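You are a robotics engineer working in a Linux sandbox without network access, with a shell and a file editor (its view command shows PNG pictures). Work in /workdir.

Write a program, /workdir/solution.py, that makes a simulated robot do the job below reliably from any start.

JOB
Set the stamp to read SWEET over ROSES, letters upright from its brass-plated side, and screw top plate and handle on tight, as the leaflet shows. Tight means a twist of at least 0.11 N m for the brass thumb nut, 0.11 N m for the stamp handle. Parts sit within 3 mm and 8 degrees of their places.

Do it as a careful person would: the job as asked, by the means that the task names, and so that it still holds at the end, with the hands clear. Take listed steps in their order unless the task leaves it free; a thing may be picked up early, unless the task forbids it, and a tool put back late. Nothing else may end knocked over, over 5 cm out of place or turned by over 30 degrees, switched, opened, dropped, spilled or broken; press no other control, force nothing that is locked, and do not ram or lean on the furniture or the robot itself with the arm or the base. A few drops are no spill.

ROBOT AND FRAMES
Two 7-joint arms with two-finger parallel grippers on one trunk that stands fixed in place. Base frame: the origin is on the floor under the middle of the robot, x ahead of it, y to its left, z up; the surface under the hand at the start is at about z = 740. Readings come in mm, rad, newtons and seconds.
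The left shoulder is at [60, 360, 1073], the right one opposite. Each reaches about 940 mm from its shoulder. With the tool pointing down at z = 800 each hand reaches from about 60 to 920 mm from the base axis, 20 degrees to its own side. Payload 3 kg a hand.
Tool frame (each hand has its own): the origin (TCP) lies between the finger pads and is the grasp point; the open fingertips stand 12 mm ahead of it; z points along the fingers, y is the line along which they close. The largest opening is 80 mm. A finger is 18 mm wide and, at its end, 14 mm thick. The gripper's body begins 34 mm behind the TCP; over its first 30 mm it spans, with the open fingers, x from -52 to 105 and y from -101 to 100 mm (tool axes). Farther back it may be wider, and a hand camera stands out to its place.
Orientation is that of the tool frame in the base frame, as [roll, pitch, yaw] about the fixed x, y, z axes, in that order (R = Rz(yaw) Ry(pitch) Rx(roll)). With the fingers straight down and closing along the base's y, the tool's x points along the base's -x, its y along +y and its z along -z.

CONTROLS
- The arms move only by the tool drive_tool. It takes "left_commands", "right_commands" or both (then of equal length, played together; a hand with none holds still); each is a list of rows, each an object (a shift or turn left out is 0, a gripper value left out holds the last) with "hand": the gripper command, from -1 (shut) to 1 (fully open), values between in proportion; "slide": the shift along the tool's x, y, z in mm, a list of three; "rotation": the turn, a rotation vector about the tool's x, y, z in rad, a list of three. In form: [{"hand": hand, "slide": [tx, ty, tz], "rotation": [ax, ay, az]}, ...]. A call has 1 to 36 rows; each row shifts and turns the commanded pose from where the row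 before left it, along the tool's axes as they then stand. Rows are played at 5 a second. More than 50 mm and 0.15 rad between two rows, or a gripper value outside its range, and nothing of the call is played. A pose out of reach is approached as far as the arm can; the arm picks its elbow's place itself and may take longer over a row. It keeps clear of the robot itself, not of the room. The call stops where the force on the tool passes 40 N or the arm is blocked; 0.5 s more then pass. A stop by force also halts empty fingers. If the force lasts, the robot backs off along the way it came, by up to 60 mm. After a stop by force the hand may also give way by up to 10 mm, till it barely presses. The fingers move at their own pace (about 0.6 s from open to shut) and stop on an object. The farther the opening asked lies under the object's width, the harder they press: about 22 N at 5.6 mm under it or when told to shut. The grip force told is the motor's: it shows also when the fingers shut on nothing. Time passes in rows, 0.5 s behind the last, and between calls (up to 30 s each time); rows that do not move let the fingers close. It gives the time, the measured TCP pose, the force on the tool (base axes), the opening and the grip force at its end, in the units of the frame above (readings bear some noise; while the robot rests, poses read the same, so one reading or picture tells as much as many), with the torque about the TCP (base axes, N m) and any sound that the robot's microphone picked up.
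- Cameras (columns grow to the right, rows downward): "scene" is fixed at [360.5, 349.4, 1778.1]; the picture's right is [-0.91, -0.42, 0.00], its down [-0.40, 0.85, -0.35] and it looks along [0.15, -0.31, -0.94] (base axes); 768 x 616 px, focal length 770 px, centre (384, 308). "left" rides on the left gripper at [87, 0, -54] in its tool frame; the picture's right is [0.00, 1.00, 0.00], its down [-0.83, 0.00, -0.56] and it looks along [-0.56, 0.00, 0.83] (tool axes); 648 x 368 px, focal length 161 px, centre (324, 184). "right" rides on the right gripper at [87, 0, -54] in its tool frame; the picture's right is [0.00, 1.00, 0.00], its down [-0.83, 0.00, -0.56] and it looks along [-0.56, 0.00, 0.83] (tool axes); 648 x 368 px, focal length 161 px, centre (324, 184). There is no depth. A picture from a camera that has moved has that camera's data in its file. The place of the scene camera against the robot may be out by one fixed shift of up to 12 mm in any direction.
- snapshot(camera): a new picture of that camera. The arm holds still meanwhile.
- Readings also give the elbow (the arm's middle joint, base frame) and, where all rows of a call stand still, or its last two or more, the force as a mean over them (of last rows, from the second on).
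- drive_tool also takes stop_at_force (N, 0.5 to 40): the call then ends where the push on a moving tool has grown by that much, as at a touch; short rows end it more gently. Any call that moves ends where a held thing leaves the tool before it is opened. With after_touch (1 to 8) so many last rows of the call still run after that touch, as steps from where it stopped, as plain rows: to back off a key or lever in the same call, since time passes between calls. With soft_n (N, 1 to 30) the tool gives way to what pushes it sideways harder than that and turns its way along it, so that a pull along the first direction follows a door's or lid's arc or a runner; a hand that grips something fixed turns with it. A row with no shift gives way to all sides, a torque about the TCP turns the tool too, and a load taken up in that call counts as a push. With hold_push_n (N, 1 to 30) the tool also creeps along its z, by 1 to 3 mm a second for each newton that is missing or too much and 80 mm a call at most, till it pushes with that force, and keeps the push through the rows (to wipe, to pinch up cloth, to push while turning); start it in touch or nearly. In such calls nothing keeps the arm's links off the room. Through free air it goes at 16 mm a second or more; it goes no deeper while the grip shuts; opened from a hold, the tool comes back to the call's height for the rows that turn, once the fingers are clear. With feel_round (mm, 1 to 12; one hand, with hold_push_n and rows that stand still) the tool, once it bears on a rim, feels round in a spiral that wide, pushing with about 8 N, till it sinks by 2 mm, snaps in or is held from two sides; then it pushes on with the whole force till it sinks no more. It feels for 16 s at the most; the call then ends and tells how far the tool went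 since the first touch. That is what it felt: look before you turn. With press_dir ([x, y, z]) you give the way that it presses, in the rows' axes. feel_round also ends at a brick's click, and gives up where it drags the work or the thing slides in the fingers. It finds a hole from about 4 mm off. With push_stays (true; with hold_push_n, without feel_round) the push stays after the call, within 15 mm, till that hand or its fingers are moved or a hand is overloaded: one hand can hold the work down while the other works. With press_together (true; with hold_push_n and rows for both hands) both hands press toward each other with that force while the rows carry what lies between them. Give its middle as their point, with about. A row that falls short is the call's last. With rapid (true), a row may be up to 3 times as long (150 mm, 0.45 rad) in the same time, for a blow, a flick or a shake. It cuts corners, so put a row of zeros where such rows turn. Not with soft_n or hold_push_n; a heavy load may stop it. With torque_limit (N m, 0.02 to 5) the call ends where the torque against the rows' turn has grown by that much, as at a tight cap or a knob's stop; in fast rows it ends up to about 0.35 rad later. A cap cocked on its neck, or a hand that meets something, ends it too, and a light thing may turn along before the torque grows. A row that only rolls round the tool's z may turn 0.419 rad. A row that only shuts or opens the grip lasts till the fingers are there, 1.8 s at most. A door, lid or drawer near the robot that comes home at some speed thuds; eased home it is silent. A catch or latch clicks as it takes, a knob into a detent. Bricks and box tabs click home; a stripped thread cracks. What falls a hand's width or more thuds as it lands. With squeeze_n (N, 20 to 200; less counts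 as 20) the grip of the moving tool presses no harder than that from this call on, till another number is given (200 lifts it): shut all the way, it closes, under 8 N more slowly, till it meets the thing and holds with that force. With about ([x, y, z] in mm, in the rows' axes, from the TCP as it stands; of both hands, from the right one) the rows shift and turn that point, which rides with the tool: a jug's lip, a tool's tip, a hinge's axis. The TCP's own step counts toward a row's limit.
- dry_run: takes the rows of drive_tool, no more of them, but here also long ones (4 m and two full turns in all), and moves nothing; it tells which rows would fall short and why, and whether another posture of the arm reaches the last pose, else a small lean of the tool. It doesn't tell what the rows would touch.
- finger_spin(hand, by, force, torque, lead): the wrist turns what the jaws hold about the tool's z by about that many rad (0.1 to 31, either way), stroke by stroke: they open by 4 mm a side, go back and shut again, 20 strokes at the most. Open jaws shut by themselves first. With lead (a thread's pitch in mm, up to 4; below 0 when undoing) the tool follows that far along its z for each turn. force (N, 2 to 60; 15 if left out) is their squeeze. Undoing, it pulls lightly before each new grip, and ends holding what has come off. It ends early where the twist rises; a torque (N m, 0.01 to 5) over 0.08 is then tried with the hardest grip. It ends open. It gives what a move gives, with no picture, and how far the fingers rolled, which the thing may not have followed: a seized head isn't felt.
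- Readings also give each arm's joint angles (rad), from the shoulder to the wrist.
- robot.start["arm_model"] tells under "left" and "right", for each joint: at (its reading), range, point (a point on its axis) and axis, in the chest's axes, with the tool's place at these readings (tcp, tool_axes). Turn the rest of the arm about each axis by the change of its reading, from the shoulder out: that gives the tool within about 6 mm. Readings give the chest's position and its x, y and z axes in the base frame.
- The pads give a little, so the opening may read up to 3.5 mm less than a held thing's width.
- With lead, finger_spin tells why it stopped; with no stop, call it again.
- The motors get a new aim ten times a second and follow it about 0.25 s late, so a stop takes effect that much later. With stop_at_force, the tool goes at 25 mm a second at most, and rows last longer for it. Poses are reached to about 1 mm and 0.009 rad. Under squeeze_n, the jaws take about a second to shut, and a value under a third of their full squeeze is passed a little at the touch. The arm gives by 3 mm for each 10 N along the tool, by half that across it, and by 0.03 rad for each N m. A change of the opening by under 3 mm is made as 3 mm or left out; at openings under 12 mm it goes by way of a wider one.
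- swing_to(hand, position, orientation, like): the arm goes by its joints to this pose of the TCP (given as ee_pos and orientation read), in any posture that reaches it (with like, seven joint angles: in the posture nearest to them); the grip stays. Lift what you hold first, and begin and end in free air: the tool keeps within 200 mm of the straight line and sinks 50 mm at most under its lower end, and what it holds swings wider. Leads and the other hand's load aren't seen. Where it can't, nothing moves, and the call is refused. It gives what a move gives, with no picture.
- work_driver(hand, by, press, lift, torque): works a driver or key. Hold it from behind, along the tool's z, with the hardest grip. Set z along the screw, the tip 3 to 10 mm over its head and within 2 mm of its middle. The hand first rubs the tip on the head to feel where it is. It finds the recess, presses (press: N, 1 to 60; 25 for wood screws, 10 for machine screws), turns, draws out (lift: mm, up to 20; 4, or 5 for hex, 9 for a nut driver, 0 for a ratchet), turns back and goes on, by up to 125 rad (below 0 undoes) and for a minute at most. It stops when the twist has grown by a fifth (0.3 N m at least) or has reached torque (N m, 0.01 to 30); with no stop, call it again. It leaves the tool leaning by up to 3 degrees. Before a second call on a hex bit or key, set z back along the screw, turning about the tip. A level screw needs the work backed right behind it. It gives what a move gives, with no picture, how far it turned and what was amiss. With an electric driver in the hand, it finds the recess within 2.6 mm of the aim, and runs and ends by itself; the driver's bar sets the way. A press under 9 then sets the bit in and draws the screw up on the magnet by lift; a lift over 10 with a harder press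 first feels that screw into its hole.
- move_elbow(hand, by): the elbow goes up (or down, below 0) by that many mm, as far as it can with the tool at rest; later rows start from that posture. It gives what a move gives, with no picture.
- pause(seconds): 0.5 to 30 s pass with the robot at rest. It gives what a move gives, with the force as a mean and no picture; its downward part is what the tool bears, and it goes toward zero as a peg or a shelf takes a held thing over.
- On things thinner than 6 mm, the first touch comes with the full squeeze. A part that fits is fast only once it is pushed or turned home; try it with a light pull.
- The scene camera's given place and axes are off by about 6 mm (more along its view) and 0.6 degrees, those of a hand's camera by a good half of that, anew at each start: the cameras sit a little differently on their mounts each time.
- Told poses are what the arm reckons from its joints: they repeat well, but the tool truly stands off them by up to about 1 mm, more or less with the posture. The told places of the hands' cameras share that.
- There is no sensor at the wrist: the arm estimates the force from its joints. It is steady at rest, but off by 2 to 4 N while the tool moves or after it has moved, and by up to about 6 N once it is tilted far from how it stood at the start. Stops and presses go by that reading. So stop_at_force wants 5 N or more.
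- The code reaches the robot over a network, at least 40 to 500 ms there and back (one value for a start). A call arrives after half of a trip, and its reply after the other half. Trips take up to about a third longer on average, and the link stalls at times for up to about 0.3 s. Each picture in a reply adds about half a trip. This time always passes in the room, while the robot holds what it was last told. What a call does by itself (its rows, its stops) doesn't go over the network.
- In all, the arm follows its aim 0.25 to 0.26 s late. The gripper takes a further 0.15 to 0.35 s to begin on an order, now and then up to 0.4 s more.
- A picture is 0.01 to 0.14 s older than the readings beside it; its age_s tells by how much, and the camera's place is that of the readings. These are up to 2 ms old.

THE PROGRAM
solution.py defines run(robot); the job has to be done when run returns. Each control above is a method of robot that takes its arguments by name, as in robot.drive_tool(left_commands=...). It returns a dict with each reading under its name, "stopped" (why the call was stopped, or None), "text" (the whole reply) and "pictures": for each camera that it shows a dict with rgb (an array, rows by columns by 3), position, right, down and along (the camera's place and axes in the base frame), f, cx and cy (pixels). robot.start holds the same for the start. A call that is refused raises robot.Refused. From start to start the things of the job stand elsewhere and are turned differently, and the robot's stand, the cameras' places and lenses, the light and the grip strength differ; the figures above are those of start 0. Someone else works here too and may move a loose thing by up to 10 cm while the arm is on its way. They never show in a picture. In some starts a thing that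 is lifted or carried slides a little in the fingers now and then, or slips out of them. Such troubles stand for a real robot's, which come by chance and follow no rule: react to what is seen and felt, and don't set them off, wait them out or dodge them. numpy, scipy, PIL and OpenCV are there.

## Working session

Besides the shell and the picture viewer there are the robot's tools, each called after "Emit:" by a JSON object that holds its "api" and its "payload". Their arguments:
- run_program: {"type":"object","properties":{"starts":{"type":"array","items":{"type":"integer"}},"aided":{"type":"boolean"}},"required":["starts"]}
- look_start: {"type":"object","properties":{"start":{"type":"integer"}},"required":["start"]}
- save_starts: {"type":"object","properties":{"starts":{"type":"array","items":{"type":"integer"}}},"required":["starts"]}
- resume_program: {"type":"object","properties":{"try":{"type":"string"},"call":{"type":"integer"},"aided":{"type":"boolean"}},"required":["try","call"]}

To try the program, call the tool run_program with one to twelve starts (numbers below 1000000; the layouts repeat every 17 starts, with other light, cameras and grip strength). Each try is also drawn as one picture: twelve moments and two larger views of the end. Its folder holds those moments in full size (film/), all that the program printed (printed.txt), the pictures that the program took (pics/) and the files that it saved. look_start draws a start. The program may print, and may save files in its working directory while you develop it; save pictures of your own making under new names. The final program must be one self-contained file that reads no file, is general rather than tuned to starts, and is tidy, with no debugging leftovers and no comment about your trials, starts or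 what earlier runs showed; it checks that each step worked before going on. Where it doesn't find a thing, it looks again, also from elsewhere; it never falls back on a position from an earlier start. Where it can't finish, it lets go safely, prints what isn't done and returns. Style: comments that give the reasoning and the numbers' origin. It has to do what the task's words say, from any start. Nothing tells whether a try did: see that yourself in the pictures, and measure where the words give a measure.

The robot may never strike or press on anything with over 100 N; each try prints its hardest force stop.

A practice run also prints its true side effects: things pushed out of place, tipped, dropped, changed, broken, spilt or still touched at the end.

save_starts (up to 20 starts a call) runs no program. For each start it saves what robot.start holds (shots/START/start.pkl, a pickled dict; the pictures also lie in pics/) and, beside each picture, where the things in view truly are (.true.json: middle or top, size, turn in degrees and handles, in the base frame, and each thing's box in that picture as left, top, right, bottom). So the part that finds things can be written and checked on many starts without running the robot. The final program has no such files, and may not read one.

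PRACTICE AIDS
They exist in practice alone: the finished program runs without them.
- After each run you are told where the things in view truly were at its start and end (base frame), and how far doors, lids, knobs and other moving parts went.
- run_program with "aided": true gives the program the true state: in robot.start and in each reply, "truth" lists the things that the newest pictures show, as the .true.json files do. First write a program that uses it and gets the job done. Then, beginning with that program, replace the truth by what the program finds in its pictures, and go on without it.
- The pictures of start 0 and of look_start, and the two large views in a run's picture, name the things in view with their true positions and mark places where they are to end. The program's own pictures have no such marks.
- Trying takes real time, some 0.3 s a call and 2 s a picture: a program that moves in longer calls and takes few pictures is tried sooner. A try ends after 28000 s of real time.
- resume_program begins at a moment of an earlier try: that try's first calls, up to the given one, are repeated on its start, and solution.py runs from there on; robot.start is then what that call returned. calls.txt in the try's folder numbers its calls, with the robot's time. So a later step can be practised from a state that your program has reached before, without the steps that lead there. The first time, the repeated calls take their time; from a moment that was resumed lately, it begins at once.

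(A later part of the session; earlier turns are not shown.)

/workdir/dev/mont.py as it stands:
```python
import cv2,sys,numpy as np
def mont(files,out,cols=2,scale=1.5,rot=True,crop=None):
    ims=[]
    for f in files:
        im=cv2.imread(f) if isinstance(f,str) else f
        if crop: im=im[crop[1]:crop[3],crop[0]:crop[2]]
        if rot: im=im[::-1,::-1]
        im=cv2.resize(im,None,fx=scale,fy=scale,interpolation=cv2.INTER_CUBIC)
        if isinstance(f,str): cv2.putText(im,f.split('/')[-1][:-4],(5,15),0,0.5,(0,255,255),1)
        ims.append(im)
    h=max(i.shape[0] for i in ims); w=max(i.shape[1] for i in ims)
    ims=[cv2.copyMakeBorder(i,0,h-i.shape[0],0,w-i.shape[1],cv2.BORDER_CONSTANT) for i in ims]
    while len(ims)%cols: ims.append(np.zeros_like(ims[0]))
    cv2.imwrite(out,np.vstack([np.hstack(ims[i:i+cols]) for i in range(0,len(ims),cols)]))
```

```bash
cd /workdir && cat src/d_parts.py
```

```text
# --------------------------------------------------------------------------------------
# The loose parts. A part's frame lies at the middle of its foot, with z along its axis;
# a block's x is the reading direction, the plate's x its width.
# --------------------------------------------------------------------------------------
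WOOD, BRASS, RED = range(3)


def lathe(*profile):
    """Points on a convex turned body, from (height, radius) pairs."""
    angles = np.linspace(0, 2 * np.pi, 20, endpoint=False)
    return np.array([(r * np.cos(a), r * np.sin(a), z) for z, r in profile for a in angles])


@dataclass
class Kind:
    name: str
    pieces: list            # convex pieces, each as (points, colour)
    boxes: list             # for keeping clear of it
    height: float
    width: float            # where the fingers take it
    waist: float            # the height of that place
    grip_depth: float       # how far the fingertips reach down from its top when it stands
    rests: list             # how it can lie on a level surface: (tilt, height of its middle)


LETTER = Kind("block", [(box.corners(), colour) for box, colour in zip(BLOCK, (WOOD, WOOD, RED))],
              BLOCK, BLOCK_HEIGHT, HEAD, 23.0, 7.5, [(0, 16), (np.pi / 2, 9.5), (np.pi, 16)])
NUT = Kind("thumb nut", [(lathe((0, 8.7), (10.5, 8.7), (14, 3)), BRASS)],
           [slab(0, 0, 17, 17, 0, 14)], 14.0, 18.0, 6.0, 11.8, [(0, 7), (np.pi / 2, 9)])
HANDLE = Kind("handle", [(lathe((0, 9), (3, 9), (9, 6)), RED),
                         (lathe((9, 6), (14, 7), (24, 14), (35, 14), (42, 5)), RED)],
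              [slab(0, 0, 17, 17, 0, 18), slab(0, 0, 26, 26, 18, 42)], 42.0, 28.0, 29.5, 21.0,
              [(0, 21), (np.pi / 2, 14), (1.38, 13)])
PLATE = Kind("top plate", [(lathe((PLATE_THICK, STUD_RADIUS), (14, STUD_RADIUS)), BRASS)],
             [slab(0, 0, PLATE_WIDTH, PLATE_LENGTH, 0, PLATE_THICK), slab(0, 0, 5, 5, 0, 14)],
             14.0, PLATE_WIDTH, 3.0, 17.0, [(0, 7)])


@dataclass
class Part:
    kind: Kind
    pose: np.ndarray
    score: float = 0.0
    letter: str = None

    @property
    def middle(self):
        return carry(self.pose, UP * self.kind.height / 2)

    @property
    def tilt(self):
        return np.arccos(np.clip(self.pose[2, 2], -1, 1))

    def boxes(self):
        return [box.moved(self.pose) for box in self.kind.boxes]


def resting(kind, middle, yaw, tilt):
    """A part's pose, its axis tipped toward the yaw's direction."""
    return make_pose(middle, rot("z", yaw) @ rot("y", tilt)) @ make_pose(-UP * kind.height / 2)


def level_shifts(reach, step):
    return level_grid((0, 0, 0), reach, reach, step).reshape(-1, 3)


def nearest_views(views, point, count):
    """The views that show a point largest."""
    around = point + np.array([(x, y, 0) for x, y in product((-9, 9), repeat=2)])
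    showing = [view for view in views if view.sees(around).all()]
    return sorted(showing, key=lambda view: np.linalg.norm(view.eye - point))[:count]


# ---- Outlines, by colour ---------------------------------------------------------------
def hues(view):
    logs = np.log(cv2.GaussianBlur(view.rgb.astype(np.float32), (0, 0), 0.6) + 8)
    return logs[..., 0] - logs[..., 1], logs[..., 1] - logs[..., 2]


def weigh_colours(view, fixtures, leaflet):
    """Give a view the evidence for wood, brass and red at each pixel, from -1 to 1.

    Ratios of the colours hardly change in the hand's shadow. "Warmth" is the mix of them
    in which the green mat and the grey board are alike; every part lies 0.2 or more above
    them. Before the wooden fixtures only the brass's and the red's own hues tell.
    """
    redness, yellowness = hues(view)
    warmth = 0.62 * redness + 0.78 * yellowness
    ground = cv2.resize(warmth, None, fx=0.125, fy=0.125, interpolation=cv2.INTER_AREA)
    ground = cv2.morphologyEx(ground, cv2.MORPH_OPEN, np.ones((9, 9), np.uint8))
    warmth = warmth - cv2.resize(cv2.blur(ground, (3, 3)), warmth.shape[::-1])
    halfway = np.clip(0.45 * cv2.dilate(warmth, np.ones((5, 5), np.uint8)), 0.14, 0.33)   # up a blurred edge
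    warm, red, deep_red, brass = (np.clip(x / 0.1, -1, 1) for x in
                                  (warmth - halfway, redness - 0.52, redness - 0.72, yellowness - 0.8))
    before_ground = [np.minimum(warm, np.minimum(-red, 0.6 - 0.4 * brass)),
                     np.minimum(warm, np.minimum(-deep_red, 0.55 + 0.45 * brass)),
                     np.minimum(warm, 0.3 + 0.7 * red)]
    before_fixtures = [np.minimum(0, -deep_red), np.minimum(brass, -red), deep_red]
    plain = view.outside(fixtures, 2)[..., None] > 0
    view.evidence = np.where(plain, np.dstack(before_ground), np.dstack(before_fixtures))
    view.evidence[..., BRASS] = ndimage.grey_closing(view.evidence[..., BRASS], 7)     # its gleam
    view.evidence *= (view.free * view.outside(leaflet, 2))[..., None]     # it pictures the parts


def draw(view, kind, pose, fine=4):
    """How much of each pixel each colour covers, in a window; and the window's corner."""
    pieces = [(carry(pose, points), colour) for points, colour in kind.pieces]
    pieces.sort(key=lambda piece: -np.linalg.norm(piece[0].mean(0) - view.eye))
    outlines = [np.clip(view.project(points), -100, 750) for points, _ in pieces]
    corner = np.floor(np.vstack(outlines).min(0)).astype(int) - 1
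    size = np.ceil(np.vstack(outlines).max(0)).astype(int) - corner + 2
    canvas = np.zeros((size[1] * fine, size[0] * fine, 3), np.uint8)
    for outline, (_, colour) in zip(outlines, pieces):
        hull = cv2.convexHull(np.round(((outline - corner + 0.5) * fine - 0.5) * 16).astype(np.int32))
        cv2.fillConvexPoly(canvas, hull, (255 * np.eye(3)[colour]).tolist(), shift=4)
    weights = np.float32([1, 1, 3 if kind is LETTER else 1])        # the rubber tells the ends apart
    return cv2.resize(canvas, size, interpolation=cv2.INTER_AREA) * weights / 255, corner


def window(image, corner, size):
    """A cut-out of the image, with zeros beyond its border."""
    return cv2.warpAffine(image, np.c_[np.eye(2), -corner], size, flags=cv2.INTER_NEAREST)


def match_outline(views, kind, poses, shifts):
    """The pose and shift at which a part's outline covers the most evidence.

    Returns the part, whose score is the mean evidence in its outline, and the sum of it.
    """
    best, colours = (None, -np.inf), {colour for _, colour in kind.pieces}
    for pose in poses:
        middle, total, area = carry(pose, UP * kind.height / 2), 0.0, 0.0
        for view in views:
            cover, corner = draw(view, kind, pose)
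            moves = view.project(middle + shifts) - view.project(middle)
            reach = int(min(np.abs(moves).max(), 80)) + 3
            patch = window(view.evidence, corner - reach, np.array(cover.shape[1::-1]) + 2 * reach)
            sums = sum(cv2.matchTemplate(patch[..., c], cover[..., c], cv2.TM_CCORR) for c in colours)
            total += sample(sums, moves + reach, cv2.INTER_CUBIC)
            area += cover.sum()
        if total.max() > best[1]:
            best = (Part(kind, shifted(pose, shifts[total.argmax()]), total.max() / area), total.max())
    return best


def refine_outline(views, part, reach=4.0):
    """The same part with its place, and its turn about the upright, fitted more finely."""
    round_about = part.kind is not LETTER and part.tilt < 0.1
    for turns in ((-0.24, -0.12, 0, 0.12, 0.24), (-0.08, -0.04, 0, 0.04, 0.08)):
        pivot = make_pose(part.middle)
        poses = [pivot @ flat_pose(0, 0, 0, turn) @ inv(pivot) @ part.pose
                 for turn in ((0,) if round_about else turns)]
        part, total = match_outline(views, part.kind, poses, level_shifts(reach, reach / 8))
        reach = 1.5
    return part, total


def explain(views, part):
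    """Take a found part's pixels out of the evidence, so that they count for no other."""
    for view in views:
        if view.depth(part.middle) > 40:
            cover, corner = draw(view, part.kind, part.pose, 1)
            mask = window(cover.max(2), -corner, view.rgb.shape[1::-1])
            view.evidence[cv2.dilate(mask, np.ones((5, 5), np.uint8)) > 0] = 0


# ---- Letters ---------------------------------------------------------------------------
# The ink on the blocks' top faces, in cells of 1 mm: x from -7 to 7, y from 6 down to -4.
GLYPHS = """
     .....     |....        ...|   ........    |   +++++++++.  |  .......      |     .....     |
    .+. .+.    |.+#+    .   .#.|   .##+...+.   |  .+..+#+..+.  |  .+#+..++.    |   .++...++.   |
    ++   ..    | .#+   .#.  .+ |    ##.   ..   |   .  .#+  ..  |   +#+   ##    |   +#.   .#+   |
    +#.        |  ##.  +#+  +. |    ##.        |      +#+      |   +#+   ##.   |  .##     +#.  |
    .##+.      |  +#. .###  +  |    ##. .+     |      +#+      |   +#+  .#+    |  .#+     +#+  |
     .####.    |  .#+ +.+#. +  |    ##++++     |      +#+      |   +#+..+#.    |  +#+     +#+  |
       .+#+    |   ##.+ .#++.  |    ##.  .     |      +#+      |   +#+.+#+     |  .#+     +#+  |
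    .    +#    |   +##+  ###   |    ##.        |      +#+      |   +#+ .#+     |  .##     +#.  |
    +    ++    |   .##   +#+   |    ##.    +   |      +#+      |   +#+  .#+    |   +#.   .#+   |
    ++...+.    |    #+   .#.   |   .##+...++   |     .+##.     |   +#+   +#.   |    ++. .++.   |
    ......     |    ..    +.   |   .........   |     .....     |  .....   ...  |     .....     |
"""
FACE_STEP, FACE_HALF = 0.5, 10.5
LEGIBLE = 0.58          # real faces correlate by 0.65 or more, other things by 0.5 at most


def face_pattern(index):
    """A top face's brightness on the grid of level_grid, with a little of its surround."""
    ink = np.array([[" .+#".index(c) / 3 for c in row.split("|")[index]]
                    for row in GLYPHS.strip("\n").split("\n")])
    x, y, _ = np.moveaxis(level_grid((0, 0, 0), FACE_HALF, FACE_HALF, FACE_STEP), -1, 0)
    face = 1 - 0.9 * ndimage.map_coordinates(ink, [6 - y, x + 7], order=1, mode="grid-constant")
    face[(np.abs(x) < 6.8) & (np.abs(y + 7.1) < 0.7)] = 0.25        # the red underline
    beyond = np.clip((np.maximum(np.abs(x), np.abs(y)) - HEAD / 2) / FACE_STEP + 0.5, 0, 1)
    return ndimage.gaussian_filter(face - 0.45 * beyond, 1.0).astype(np.float32)


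FACES = {letter: face_pattern(index) for index, letter in enumerate("SWETRO")}


def match_face(views, poses, reach, letters=tuple(FACES)):
    """The block whose top face correlates best with the pictures, shifted by up to reach.

    The blue channel is used: in it the cream face stands out from both ink and wood.
    """
    grid = level_grid((0, 0, BLOCK_HEIGHT), FACE_HALF + reach, FACE_HALF + reach, FACE_STEP)
    blues = [view.rgb[..., 2].astype(np.float32) for view in views]
    best = None
    for pose in poses:
        patches = [sample(blue, view.project(carry(pose, grid))) for view, blue in zip(views, blues)]
        for letter in letters:
            score = np.mean([cv2.matchTemplate(patch, FACES[letter], cv2.TM_CCOEFF_NORMED)
                             for patch in patches], 0)
            if best is None or score.max() > best[0]:
                best = (score.max(), score, pose, letter)
    _, score, pose, letter = best
    fine = cv2.resize(score, None, fx=5, fy=5, interpolation=cv2.INTER_CUBIC)
    peak = np.array(np.unravel_index(fine.argmax(), fine.shape)) - (len(fine) - 1) / 2
    return Part(LETTER, pose @ flat_pose(*(peak * FACE_STEP / 5), 0, 0), float(fine.max()), letter)


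def turned(pose, turns):
    return [pose @ flat_pose(0, 0, 0, turn) for turn in turns]


def read_block(views, pose, reach, turns):
    """An upright block near a pose, with its letter."""
    part = match_face(views, turned(pose, turns), reach)
    return match_face(views, turned(part.pose, np.linspace(-0.12, 0.12, 9)), 1.5)


# ---- Searching -------------------------------------------------------------------------
def top_of(boxes, points):
    """The height of the highest of the upright boxes over or under each point."""
    return np.max([((points >= box.low) & (points <= box.high))[..., :2].all(-1) * box.high[2]
                   for box in boxes], 0)


def support_levels(kit, point):
    """The heights of the surfaces that a part near this point may rest on."""
    return kit[2, 3] + np.unique(top_of([BOARD] + RACKS, carry(inv(kit), point + level_shifts(12, 12))))


def promising_spots(views, grid):
    """The grid's points at which the pictures agree on something of a part's colours."""
    total, weights = np.zeros((2,) + grid.shape[:-1], np.float32)
    for view in views:
        weight = view.sees(grid) * (200 / np.linalg.norm(grid - view.eye, axis=-1)) ** 3
        total += weight * sample(view.evidence.max(2), view.project(grid))
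        weights += weight
    return total / (weights + 0.15)


def identify(views, kit, spot):
    """The part that best explains the pictures near a spot, or None."""
    near = nearest_views(views, spot, 5)
    if len(near) < 2:
        return None
    shifts, options = level_shifts(14, 1.4), []
    for kind in (LETTER, NUT, HANDLE):
        colour = kind.pieces[0][1]
        if np.mean([sample(view.evidence[..., colour], view.project(spot + shifts)) > 0.5 for view in near]) < 0.02:
            continue
        for (tilt, height), level in product(kind.rests, support_levels(kit, spot)):
            span = 2 * np.pi if np.sin(tilt) > 0.1 else np.pi / 2 if kind is LETTER else 0.1
            poses = [resting(kind, (*spot[:2], level + height), yaw, tilt) for yaw in np.arange(0, span, 0.4)]
            part, total = match_outline(near[:3], kind, poses, shifts)
            options.append((total, part))
            if kind is LETTER and tilt == 0 and part.score > 0.1:
                block = read_block(near[:3], part.pose, 5, np.arange(0, 6.28, np.pi / 12))
                if block.score > LEGIBLE:
                    return block
    options = [refine_outline(near, part) for _, part in sorted(options, key=lambda option: -option[0])[:3]]
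    # A nut's outline is much the same on its side, where it seldom comes to rest.
    part, _ = max(options, key=lambda o: o[1] * (0.8 if o[0].kind is NUT and o[0].tilt > 1 else 1), default=(None, 0))
    return part if part and part.score > 0.33 else None


def find_parts(views, kit, centre, half_x, half_y):
    """The blocks, nuts and handle in an area of the kit's frame."""
    local = level_grid((*centre[:2], 1), half_x, half_y, 3.0)
    local[..., 2] = 8 + top_of([BOARD] + RACKS, local)
    grid, parts = carry(kit, local), []
    promise = ndimage.gaussian_filter(promising_spots(views, grid), 1.5)
    while promise.max() > 0.05:
        spot = grid[np.unravel_index(promise.argmax(), promise.shape)]
        promise[np.linalg.norm((grid - spot)[..., :2], axis=-1) < 15] = -1
        part = identify(views, kit, spot)
        if part:
            parts.append(part)
            explain(views, part)
            promise[np.min([box.distance(grid) for box in part.boxes()], 0) < 10] = -1
    return parts


# ---- The clear plate -------------------------------------------------------------------
PLATE_EDGES = rim(0, 0, PLATE_THICK, PLATE_WIDTH, PLATE_LENGTH, True)


def colour_logs(view):
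    return np.log(cv2.GaussianBlur(view.rgb.astype(np.float32), (0, 0), 0.8) + 8)


def plate_sights(views, pose):
    """Its edges are faint, and paler or darker by the light: any change of colour counts."""
    for view in views:
        yield view, colour_logs(view), 0.012, PLATE_EDGES[view.sees(carry(pose, PLATE_EDGES[:, 0]))]


def laid_down(kit, pose):
    """The plate's pose at this place and turn, come to rest on whatever fixtures are there."""
    flat = flat_pose(*pose[:2, 3], kit[2, 3], yaw_of(pose))
    under = level_grid((0, 0, 1), PLATE_WIDTH / 2, PLATE_LENGTH / 2, 1.9).reshape(-1, 3)
    floor = top_of([BOARD, CRADLE] + RACKS + RESTS, carry(inv(kit) @ flat, under))
    # Its middle sinks as low as it can while no point is under the floor.
    slope_x, slope_y, z = optimize.linprog((0, 0, 1), -under, -floor, bounds=(None, None)).x
    return flat @ small_pose([0, 0, z, np.arctan(slope_y), -np.arctan(slope_x), 0])


def fit_plate(views, kit, pose):
    """The plate lying near a pose; its score is the share of its edges that show."""
    for reaches in ((5, 4, 3), (3, 2, 1.5)):
        pose = laid_down(kit, pose)
        x, share = fit_edges(lambda x: pose @ flat_pose(x[0], x[1], 0, x[2]), (3, 3, 0.06),
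                             lambda p: plate_sights(views, p), reaches)
        pose = pose @ flat_pose(x[0], x[1], 0, x[2])
    return Part(PLATE, laid_down(kit, pose), share)


def outline_contrast(views, images, pose):
    """The mean colour step across the plate's sides, each taken as a whole."""
    steps = [0.0]
    for (view, image), out in product(zip(views, images), np.unique(PLATE_EDGES[:, 2], axis=0)):
        side = PLATE_EDGES[(PLATE_EDGES[:, 2] == out).all(1), 0]
        side = side[view.sees(carry(pose, side))]
        if len(side) > 8:
            inner, outer = (sample(image, view.project(carry(pose, side + k * out))) for k in (-3, 3))
            steps.append(min(np.linalg.norm(np.median(inner - outer, 0)), 0.1))
    return np.mean(steps)


def find_plate(views, kit, centre, half_x, half_y):
    """The plate in an area of the kit's frame, by its stud amid its outline; or None."""
    local = np.array([level_grid((*centre[:2], z), half_x, half_y, 2.0) for z in (10, 15, 19, 23, 27)])
    grids = carry(kit, local)
    promise = np.where(CRADLE.distance(local * (1, 1, 0)) > 15, promising_spots(views, grids), -1)
    found = []
    for _ in range(6):
        spot = grids[np.unravel_index(promise.argmax(), promise.shape)]
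        promise[np.linalg.norm((grids - spot)[..., :2], axis=-1) < 12] = -1
        near = nearest_views(views, spot, 5)
        if len(near) >= 2:
            heights = [flat_pose(*(spot + UP * (z - 10)), 0) for z in range(-6, 7, 2)]
            stud = match_outline(near, PLATE, heights, level_shifts(4, 0.5))[0]
            images = [colour_logs(view) for view in near]
            guess = max(turned(stud.pose, np.radians(np.arange(0, 180, 3))),
                        key=lambda pose: outline_contrast(near, images, pose))
            plate = fit_plate(near, kit, guess)
            if np.linalg.norm(plate.middle - stud.middle) < 5 and plate.score > 0.45:
                found.append(plate)
    return max(found, key=lambda plate: plate.score, default=None)


# ---- The surroundings ------------------------------------------------------------------
LEAFLET_WIDTH, LEAFLET_HEIGHT, LEAFLET_LEAN = 420.0, 310.0, 0.46        # on its card stand


def find_surroundings(views, kit):
    """The leaflet, as a list of boxes, and points on whatever else lies on the mat.

    A place on the table is taken if it looks green in none of the pictures.
    """
    step = 4.0
    local = level_grid((0, 0, 0), 420, 640, step)
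    grid, board = carry(kit, local), carry(kit, level_grid((-55, 0, BOARD_TOP), 120, 290, 10))
    seen, green = np.zeros((2,) + grid.shape[:2])
    for view in views:
        redness = hues(view)[0]
        grey = np.percentile(sample(redness, view.project(board[view.sees(board)])), 30)
        shown = view.sees(grid) & (np.linalg.norm(grid - view.eye, axis=-1) < 450)
        seen += shown
        green += shown & (sample(redness, view.project(grid)) < grey - 0.14)
    known = (seen > 1) & (BOARD.distance(local + UP) > 6)
    taken = known & (green <= 0.2 * seen)
    patch, matches = level_grid((0, 0, 0), 260, 260, step), []
    foot = Box((0, -LEAFLET_WIDTH / 2, -99), (100, LEAFLET_WIDTH / 2, 99))
    for yaw in np.radians(np.arange(-30, 30.1, 1.0)):
        turned_patch = patch @ rot("z", yaw)
        gap = foot.distance(turned_patch)
        pattern = np.where(np.abs(gap) < 14, -np.sign(gap), 0) * (turned_patch[..., 0] < 80)
        score = cv2.filter2D(known * (2.0 * taken - 1), -1, pattern / np.abs(pattern).sum())
        score[local[..., 0] < BOARD.high[0]] = 0
        x, y, _ = local[np.unravel_index(score.argmax(), score.shape)]
        matches.append((score.max(), kit @ flat_pose(x, y, 0, yaw)))
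    score, pose = max(matches, key=lambda match: match[0])
    half = LEAFLET_WIDTH / 2
    leaflet = [Box((-4, -half, 0), (150, half, LEAFLET_HEIGHT), pose @ make_pose(axes=rot("y", LEAFLET_LEAN))),
               Box((0, -half, 0), (220, half, 2), pose)] if score > 0.5 else []
    if leaflet:
        taken &= Box((-8, -half - 8, -1), (400, half + 8, 1), pose).distance(grid) > 0
    # What is left and wider than any part, such as a cloth, is taken for a heap.
    taken = ndimage.binary_dilation(ndimage.distance_transform_edt(taken) * step > 24, iterations=10, mask=taken)
    heights = np.minimum(10 + 1.0 * step * ndimage.distance_transform_edt(taken), 55)
    return leaflet, (grid + heights[..., None] * UP)[taken]
```

```bash
cd /workdir && cat src/f_plan.py dev/t3.py dev/x_survey.py dev/hooks.py dev/lib.py
```

```text
# --------------------------------------------------------------------------------------
# Planning
# --------------------------------------------------------------------------------------
TRAVEL = 102.0          # the TCP's height over the table on its way: a held block clears the studs
PAD_POINT = 6.0         # the pads' middle of contact, ahead of the TCP


@lru_cache(maxsize=None)
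def hand_points(opening):
    return np.vstack([box.surface(float(np.clip(-box.high[2] / 7, 3, 14))) for box in hand_boxes(opening)])


class Relief:
    """All that stands on the table as a height map, to keep the hand clear of it.

    Whatever is clear of a height map can be reached from straight above.
    """
    STEP, CORNER, CELLS = 2.0, np.array([150.0, -800.0]), (520, 800)
    MARGINS = ((2, np.inf), (4, 2.0), (8, 0.6), (16, 0.15))     # room in mm, and the cost of less

    def __init__(self, table, boxes, heaps):
        self.heights = np.full(self.CELLS, table, np.float32)
        for box in boxes:
            low, high = (self.cell(bound) for bound in (box.corners().min(0), box.corners().max(0)))
            xs, ys = np.mgrid[low[0]:high[0] + 1, low[1]:high[1] + 1]
            ground = np.dstack([np.dstack([xs, ys]) * self.STEP + self.CORNER, np.full(xs.shape, table)])
            tops = table + 500 * (1 - box.crossing(ground + 500 * UP, ground))
            self.heights[xs, ys] = np.maximum(self.heights[xs, ys], tops)
        self.grown = [self.widened(self.heights, room) for room, _ in self.MARGINS]
        self.soft = np.zeros(self.CELLS, np.float32)
        self.soft[self.cell(heaps)] = heaps[:, 2]
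        self.soft = self.widened(self.soft, 4)

    def cell(self, points):
        index = np.rint((np.asarray(points)[..., :2] - self.CORNER) / self.STEP).astype(int)
        return tuple(np.clip(index[..., k], 0, self.CELLS[k] - 1) for k in (0, 1))

    def widened(self, heights, radius):
        size = 2 * int(radius / self.STEP) + 1
        return cv2.dilate(heights, cv2.getStructuringElement(cv2.MORPH_ELLIPSE, (size, size)))

    def cramp(self, points):
        """What it costs to have the hand's points here; infinite if they would hit."""
        cell, z = self.cell(points), points[:, 2]
        cost = max(0.0, (self.soft[cell] - z).max()) / 12       # a cloth may be brushed
        for grown, (_, price) in zip(self.grown, self.MARGINS):
            if (grown[cell] + 1.0 > z).any():
                return cost + price
        return cost

    def open_places(self, arms):
        """Level places with the most room round them, that both arms reach well."""
        rough = (self.widened(self.heights, 24) + self.widened(-self.heights, 24) > 1) | (self.soft > 0)
        room = ndimage.distance_transform_edt((self.heights < self.heights.min() + BOARD_TOP + 2)
                                              & (self.soft == 0)) * self.STEP
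        places = level_grid((500, 0, 0), 160, 280, 20).reshape(-1, 3)
        places[:, 2] = self.heights[self.cell(places)]
        far = np.max([np.linalg.norm((places - arm.shoulder)[:, :2], axis=1) for arm in arms], 0)
        worth = np.where(rough[self.cell(places)] | (far > 730), 0, np.minimum(room[self.cell(places)], 120))
        chosen = []
        while worth.max() > 40 and len(chosen) < 12:
            chosen.append(places[worth.argmax()])
            worth[np.linalg.norm(places - chosen[-1], axis=1) < 70] = 0
        return chosen


@dataclass
class Grip:
    tool: np.ndarray        # the tool's pose at the part
    hold: np.ndarray        # the part's pose in the tool once the fingers have squared it
    width: float
    opening: float
    cost: float


@dataclass
class Plan:
    arm: Arm
    grip: Grip
    release: np.ndarray     # the tool's pose where it lets go
    cost: float


def lowest_point(kind, pose):
    return min(carry(pose, points)[:, 2].min() for points, _ in kind.pieces + [(kind.boxes[0].corners(), 0)] * (kind is PLATE))


def grip_pose(point, tips, yaw, lean):
    """The tool with its pads' middle over a point and its fingertips' lowest corner at tips."""
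    tool = tool_pose(point, yaw, lean)
    tool = shifted(tool, -PAD_POINT * tool[:3, 2])
    return at_height(tool, tips + 12 * np.cos(lean) + 9 * abs(np.sin(lean)))


def grips(part, for_seating):
    """The ways to take a part, whether or not the arm can: for its seat, or to shift it."""
    kind, pose = part.kind, part.pose
    bottom, width, skews = lowest_point(kind, pose), kind.width, [0.0]
    leans = (0, -0.12, 0.12, -0.24, 0.24, -0.4, 0.4, -0.52, 0.52, -0.62, 0.7, 0.85, 0.93, 1.02)
    if kind is PLATE:       # by its long edges, at or near the middle
        yaws = yaw_of(pose) + np.array([0.5, -0.5]) * np.pi
        spots = [(carry(pose, (0, y, 3)), abs(y) / 20) for y in (0, -10, 10, -25, 25)]
        spots = [(point, point[2] - 3 - 29 * abs(pose[2, 0]) + rise, cost + extra)
                 for point, cost in spots for rise, extra in ((-3, 0), (1.5, 0.5), (3, 2))]
    elif np.sin(part.tilt) > 0.5:       # lying: across the axis, as low as the ground allows
        yaws = np.arctan2(pose[1, 2], pose[0, 2]) + np.array([0, np.pi])
        point = carry(pose, UP * kind.waist)
        spots = [(point, max(bottom + rise, point[2] - 11), cost) for rise, cost in ((2, 0), (6, 0.4), (11, 1.2))]
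    else:
        yaws = yaw_of(pose) + np.arange(0, 6.28, np.pi / 2 if kind is LETTER else np.pi / 6)
        depth = kind.grip_depth
        if kind is LETTER:  # shutting fingers square a block that is turned by up to 25 degrees
            skews = [0.0, -0.2, 0.2, -0.4, 0.4]
            depth, width = (15, STEM) if part.tilt > 2 else (depth if for_seating else 13, HEAD)
        spots = [(part.middle, bottom + kind.height - depth, 0.0)]
    if for_seating:         # what is screwed must be on the tool's axis
        leans = leans[:5] if kind is LETTER else (0,)
    for yaw, skew, lean, (point, tips, cost) in product(yaws, skews, leans, spots):
        if kind is PLATE:
            lean += np.arcsin(pose[:3, 2] @ (np.cos(yaw), np.sin(yaw), 0)) * -1
        hold = inv(grip_pose(point, tips, yaw, lean)) @ pose
        for gap, extra in ((9, 0.0), (5, 0.7)):     # on each side of the part
            yield Grip(grip_pose(point, tips, yaw + skew, lean), hold, width, width + 2 * gap,
                       cost + extra + 3 * abs(skew) + (3 if for_seating else 0.5) * abs(lean))


def effort(arm, relief, tool, opening):
    """The cost of coming down to a pose from the travelling height."""
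    cost = arm.strain(tool)
    if cost < np.inf:
        cost += relief.cramp(carry(tool, hand_points(opening)))
    if cost < np.inf:
        cost += 0.3 * arm.strain(at_height(tool, TABLE_Z + TRAVEL))
    return cost


def cheapest(arms, relief, options, best_release):
    """The best plan over arms and grips; best_release(arm, grip) gives (cost, pose)."""
    best = Plan(None, None, None, np.inf)
    for grip, arm in product(sorted(options, key=lambda grip: grip.cost), arms):
        if grip.cost >= best.cost:
            break
        cost = grip.cost + arm.grudge(grip.tool) + effort(arm, relief, grip.tool, grip.opening)
        if cost < best.cost:
            cost += relief.cramp(carry(grip.tool, hand_points(grip.width))) / 2
        if cost < best.cost:
            more, release = best_release(arm, grip)
            if cost + more < best.cost:
                best = Plan(arm, grip, release, cost + more)
    return best


def plan_seating(arms, relief, part, seat):
    """How to bring a part to its seat in one grip."""
    if part.tilt > 0.3 or (part.kind is PLATE and abs(part.pose[2, 0]) > 0.04):
        return Plan(None, None, None, np.inf)
    turns = {LETTER.name: [0], PLATE.name: [0, np.pi]}.get(part.kind.name, np.arange(0, 6.28, np.pi / 6))

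    def best_release(arm, grip):
        options = []
        for pose in turned(seat, turns):
            tool = pose @ inv(grip.hold)
            # The fingers themselves come down to the neighbours; the rest must have room.
            options.append((effort(arm, relief, shifted(tool, 24 * UP), grip.width) + arm.strain(tool), tool))
        return min(options, key=lambda option: option[0])

    return cheapest(arms, relief, grips(part, True), best_release)


def plan_shifting(arms, relief, part, places):
    """How to set a part down at one of some open places, if possible more upright."""
    kind, known = part.kind, {}

    def set_down(arm, grip, lean):
        options = [(np.inf, None)]
        for place, yaw in product(places, np.arange(0, 6.28, np.pi / 6)):
            tool = tool_pose(place, yaw, lean)
            pose = tool @ grip.hold
            shift = place - (*carry(pose, UP * kind.height / 2)[:2], lowest_point(kind, pose))
            tool = shifted(tool, shift)
            # What is left lying is best stood up from the end that points to the shoulder.
            askew = np.hypot(*pose[:2, 2]) - pose[:2, 2] @ unit((arm.shoulder - place)[:2])
            options.append((effort(arm, relief, shifted(tool, UP), grip.opening) + askew, tool))
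        return min(options, key=lambda option: option[0])

    def best_release(arm, grip):
        lean, axis = tool_angles(grip.tool)[1], grip.hold[:3, 2]
        if part.tilt > 2:           # upside down: lay it on its side first
            leans = [(lean + way * turn, 0.0) for way in (1, -1) for turn in (1.5, 1.3)]
        elif part.tilt > 0.5:       # stand it up; it rights itself from the last few degrees
            upright = np.arctan2(axis[0], -axis[2])
            leans = [(upright - np.sign(upright) * short, 5 * short) for short in (0, 0.07, 0.14)]
            leans += [(lean, 6.0)] + [(upright - np.sign(upright) * 0.5, 1.0)] * (kind is NUT)
        else:
            leans = [(lean, 0.0)]
        options = [(np.inf, None)]
        for lean, extra in leans:
            key = (arm.name, round(lean, 2), grip.opening, *np.round(grip.hold[:3, 2:], 1).ravel())
            if -0.8 < lean < 1.2:
                if key not in known:
                    known[key] = set_down(arm, grip, lean)
                options.append((known[key][0] + extra, known[key][1]))
        return min(options, key=lambda option: option[0])

    return cheapest(arms, relief, grips(part, False), best_release)


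def route(arm, relief, goal, points):
    """Waypoints to the goal on which these points of the tool's frame keep clear."""
    start = arm.tool
    steps = [(0, 0), (-50, 0), (-30, 50), (-30, -50), (-110, 0), (-110, 70), (-110, -70), (-220, 0)]
    options = []
    for out, back in sorted(product(steps, steps), key=lambda pair: np.abs(pair).sum()):
        goals = [shifted(start, (*out, 0))] * any(out) + [shifted(goal, (*back, 0))] * any(back) + [goal]
        poses = [pose for a, b in zip([start] + goals, goals) for pose in arm.between(a, b, 20)]
        cost = max(relief.cramp(carry(pose, points)) + min(arm.strain(pose), 20) / 2 for pose in poses)
        options.append((cost + np.abs([out, back]).sum() / 200, goals))
        if cost < 1:
            break
    cost, goals = min(options, key=lambda option: option[0])
    if cost == np.inf:
        raise Mishap(f"the {arm.name} arm has no clear way")
    return goals
exec(open('dev/lib.py').read())
class Rb: pass
def scene(run):
    f=f'dev/scene_{run}.pkl'
    if not os.path.exists(f):
        o,T=cached(run); found=[]; VV=o['left'][1]+o['right'][1]
        lf,cl=find_surroundings(VV,o['left'][0])
        for a,(k,S,C) in o.items():
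            fx=[b.moved(k) for b in RACKS+RESTS+[CRADLE,DECK]+POSTS+STUDS]
            for v in S: weigh_colours(v,fx,lf)
            found+=find_parts(S,k,(-50,(1 if a=='left' else -1)*215),300,215)
        for p in found: explain(VV,p)
        found.append(find_plate(VV,k,(-125,0),160,200))
        pickle.dump((k,[(b.low,b.high,b.pose) for b in lf],cl,[(p.kind.name,p.pose,p.letter) for p in found]),open(f,'wb'))
    k,lf,cl,P=pickle.load(open(f,'rb')); K={x.name:x for x in (LETTER,NUT,HANDLE,PLATE)}
    return k,[Box(*b) for b in lf],cl,[Part(K[n],p,1,l) for n,p,l in P]
def desc(pl):
    if pl.arm is None: return 'none'
    return f"{pl.arm.name[0]} c{pl.cost:.1f} lean {tool_angles(pl.grip.tool)[1]:.2f}>{tool_angles(pl.release)[1]:.2f} op {pl.grip.opening:.0f} gc {pl.grip.cost:.1f}"
def one(run):
    k,lf,cl,parts=scene(run); d=pickle.load(open('shots/0/start.pkl','rb')); r=Rb(); r.start=d
    arms=[Arm(r,n,dict(d)) for n in('left','right')]; out=[]; t0=time.time(); placed=[]; nd=0
    fx=[b.moved(k) for b in [BOARD]+RACKS+RESTS+[CRADLE,DECK]+POSTS+STUDS]+lf
    steps=[(LETTER,l,k@flat_pose(x,y,11,-np.pi/2)) for l,(x,y) in zip(''.join(WORDS),POCKETS)]+[(PLATE,None,k@flat_pose(0,0,43,0))]+[(NUT,None,k@flat_pose(0,y,49,0)) for y in(67,-67)]+[(HANDLE,None,k@flat_pose(0,0,49,0))]
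    need=list('SWEETROSES')
    for p in parts:
        if p.letter: need.remove(p.letter)
    for p in parts:
        if p.kind is LETTER and not p.letter: p.letter=need.pop()
    for kind,l,seat in steps:
        for att in range(5):
            c=[p for p in parts if p.kind is kind and p.letter==l]
            rel={id(p):Relief(k[2,3],fx+[b for q in parts+placed if q is not p for b in q.boxes()],cl) for p in c}
            pl,p=min(((plan_seating(arms,rel[id(p)],p,seat),p) for p in c),key=lambda o:o[0].cost)
            if pl.cost<(5 if att==0 else 50):
                if pl.cost>3 or att: out.append(f'   seat {kind.name} {l} {desc(pl)}')
                else: nd+=1
                parts=[q for q in parts if q is not p]; p.pose=seat; placed.append(p); break
            sp,p=min(((plan_shifting(arms,rel[id(p)],p,rel[id(p)].open_places(arms) if kind is not PLATE else [carry(k,(REST_X,0,REST_TOP))]),p) for p in c),key=lambda o:o[0].cost)
            out.append(f'   shift {kind.name} {l} at {np.round(p.middle-k[:3,3])} tilt {p.tilt:.1f} (direct {pl.cost:.1f}) {desc(sp)} to {None if sp.arm is None else np.round(sp.release[:2,3])}')
            if sp.arm is None: break
            q=Part(kind,sp.release@sp.grip.hold); t,h=min(kind.rests,key=lambda r:abs(r[0]-q.tilt))
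            yaw=np.arctan2(q.pose[1,2],q.pose[0,2]) if np.sin(t)>.1 else yaw_of(q.pose)
            p.pose=resting(kind,(*q.middle[:2],lowest_point(kind,q.pose)+h),yaw,t)
    print(run,int(run[-2:])%17,'direct',nd,f'{time.time()-t0:.0f}s\n'+'\n'.join(out),flush=True)
if __name__=='__main__':
    from multiprocessing import Pool
    cv2.setNumThreads(1)
    Pool(2).map(one,sys.argv[1:],1)

def park(arm):
    arm.move(tool_pose((380, arm.side * 480, 1000)))

def within_reach(arm, pose):
    for _ in range(60):
        if arm.strain(pose) < 1.5:
            break
        pose = shifted(pose, 10 * unit((arm.shoulder - pose[:3, 3]) * (1, 1, 0)))
    return pose

def job(robot):
    readings = dict(robot.start)
    arms = [Arm(robot, name, readings) for name in ("left", "right")]
    for arm in arms:
        arm.move(tool_pose((560, arm.side * 220, 1000), 0, 0.2))
    views = [arm.look() for arm in arms]
    kit = find_kit(views)
    print('kit', None if kit is None else (kit[:3, 3], yaw_of(kit)))
    for arm in arms:
        park(arm)
    for arm in arms:
        views = []
        for x, y, z, yaw, lean in ((-200, 290, 160, 0, 0), (-200, 90, 160, 0, 0), (-60, 90, 160, 0, 0), (50, 90, 160, 0, 0),
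                (50, 290, 160, 0, 0), (-60, 290, 160, 0, 0), (-10, 187, 110, 1.4, 0), (-40, 187, 110, 0, 0.4), (0, 187, 110, 0, -0.4), (-10, 187, 110, -1.4, 0)):
            p = kit[:3, 3] + (x, arm.side * y, z)
            pose = within_reach(arm, tool_pose(p, arm.heading(p) * (yaw != 0) + yaw * arm.side, lean))
            arm.move(pose)
            views.append(arm.look())
        arm.mount, k, share = calibrate(views, kit)
        print(arm.name, arm.mount[:3], arm.mount[3:] * 1000, k[:3, 3], round(yaw_of(k), 4), round(share, 2), readings['clock'])
        things = {}
        for r in _LOG:
            for t in r['truth']:
                if t['name'] in ('letter block', 'brass thumb nut', 'stamp handle', 'clear top plate'):
                    if not any(np.linalg.norm(np.subtract(t['centre'], c)) < 5 for c in things):
                        things[tuple(t['centre'])] = t
        for c, t in sorted(things.items()):
            if (c[1] - kit[1, 3] + 1) * arm.side < 0:
                continue
            c = np.array(c)
            top = max(t['foot_top_z'][1], 775) if t['tilt'] in (0, 180) else 775
            opts = []
            for k in range(4):
                for lean in (0, -.3, .3):
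                    yaw = np.radians(t['yaw']) + k * np.pi / 2
                    g = tool_pose((c[0], c[1], top), yaw, lean)
                    p = g @ make_pose((0, 0, -55))
                    far = carry(p, [(105, 0, -54), (0, 100, -60), (0, -100, -60), (-52, 0, -60)])[:, 0].max() - kit[0, 3]
                    if far > 150 and abs(c[1] - kit[1, 3]) < 300 and c[0] - kit[0, 3] < 140: continue
                    opts.append((arm.strain(p) + abs(lean) * 3 + 0.1 * ((k + int(c[0])) % 4), p))
            cost, p = min(opts, key=lambda o: o[0])
            if cost > 5: print('skip', c); continue
            try:
                arm.move(at_height(arm.tool, 870), at_height(p, 870), p, opening=50)
                arm.look()
            except Mishap as e:
                print(c, e)
        arm.move(at_height(arm.tool, 950), opening=80)
        park(arm)


# ---- development hooks ----
import pickle as _pickle, traceback as _tb
np.set_printoptions(suppress=True, precision=2, linewidth=170)
_LOG = []
def _look(self):
    reply = self.robot.snapshot(camera=self.name)
    picture = reply["pictures"][self.name]
    meta = {k: v for k, v in picture.items() if k != "rgb"}
    _LOG.append(dict(arm=self.name, meta=meta, png=cv2.imencode(".png", picture["rgb"])[1], tool=self.tool, opening=self.opening,
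                     mount=np.array(self.mount), truth=reply.get("truth"), clock=self.readings["clock"],
                     who=[f.name for f in _tb.extract_stack()[-5:-1]], joints=self.readings[self.name + "_joint angles"]))
    return View(picture, self.tool, self.opening, self.mount)
Arm.look = _look
_run = job if "job" in globals() else run
def run(robot):
    try:
        _run(robot)
    finally:
        _pickle.dump(_LOG, open("log.pkl", "wb"))
import sys,pickle,time,os,glob,json
SRC=[f for f in sorted(glob.glob('/workdir/src/*.py'))]
exec(''.join(open(f).read() for f in SRC))
sys.path.insert(0,'/workdir/dev')
from mont import mont
np.set_printoptions(suppress=True,precision=2,linewidth=170)
def load(run):
    if not os.path.exists(run): run=sorted(glob.glob(f'/workdir/runs/{run}'))[-1]
    out=[]
    for r in pickle.load(open(run+'/log.pkl','rb')):
        p=dict(r['meta']); p['rgb']=cv2.imdecode(r['png'],1)
        v=View(p,r['tool'],r['opening'],r['mount']); v.arm=r['arm']; v.truth=r['truth']; v.who=r['who']; v.clock=r['clock']; v.joints=r['joints']
        out.append(v)
    return out
def bgr(v): return np.ascontiguousarray(v.rgb[...,::-1])
def survey(run):
    V=load(run); out={}
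    kit=find_kit(V[:2])
    for a in('left','right'):
        W=[v for v in V[2:] if v.arm==a]; S=W[:10]
        m,k,sh=calibrate(S,kit)
        for v in W: v.set_mount(m); v.kit=k; v.mount=m
        out[a]=(k,S,W[10:])
    T=[]
    for v in V:
        for t in v.truth or []:
            if not any(t['name']==o['name'] and np.linalg.norm(np.subtract(t['centre'],o['centre']))<4 for o in T): T.append(t)
    return out,T
def cached(run):
    f='/workdir/dev/cache_'+run+'.pkl'
    if not os.path.exists(f):
        o,T=survey(run); pickle.dump({a:(k,S[0].mount) for a,(k,S,C) in o.items()},open(f,'wb'))
    c=pickle.load(open(f,'rb')); V=load(run); out={}
    for a,(k,m) in c.items():
        W=[v for v in V[2:] if v.arm==a]
        for v in W: v.set_mount(m); v.kit=k; v.mount=m
        out[a]=(k,W[:10],W[10:])
    T=[]
    for v in V:
        for t in v.truth or []:
            if not any(t['name']==o['name'] and np.linalg.norm(np.subtract(t['centre'],o['centre']))<4 for o in T): T.append(t)
    return out,T
def labelled(run):
    """truth at start with letters, from the longest listing"""
    V=load(run); best=None; T=[]
    import re
    s=int(run.split('start')[-1])%17
    from lay import truth
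    lists=[json.load(open(f))['things'] for f in glob.glob(f'/workdir/shots/{s}/pics/*.true.json')]+[v.truth for v in V if v.truth]
    L=max(lists,key=lambda l:sum(t['name']=='letter block' for t in l))
    B=[t for t in L if t['name']=='letter block']; assert len(B)==10
    return [(np.array(t['centre']),l) for t,l in zip(B,'SWEETROSES')]
def show(v,parts,c,half=30,sc=6,ev=True):
    p=v.project(c); x0,y0=int(p[0])-half,int(p[1])-half
    im=window(v.rgb,np.array([x0,y0]),(2*half,2*half)).astype(float); im=np.clip(im*230/max(np.percentile(im,99),1),0,255).astype(np.uint8)
    im=cv2.resize(im[...,::-1],None,fx=sc,fy=sc,interpolation=cv2.INTER_CUBIC)
    out=[im]
    if ev:
        e=window(v.evidence,np.array([x0,y0]),(2*half,2*half)); out.append(cv2.resize((e*127+127).astype(np.uint8),None,fx=sc,fy=sc,interpolation=cv2.INTER_NEAREST))
    for im in out:
      for part in parts:
        for pts,_ in part.kind.pieces:
            q=(v.project(carry(part.pose,pts))-(x0,y0)+.5)*sc-.5
            cv2.polylines(im,[cv2.convexHull(q.astype(np.int32))],True,(255,255,0),1)
    return np.vstack(out)
```

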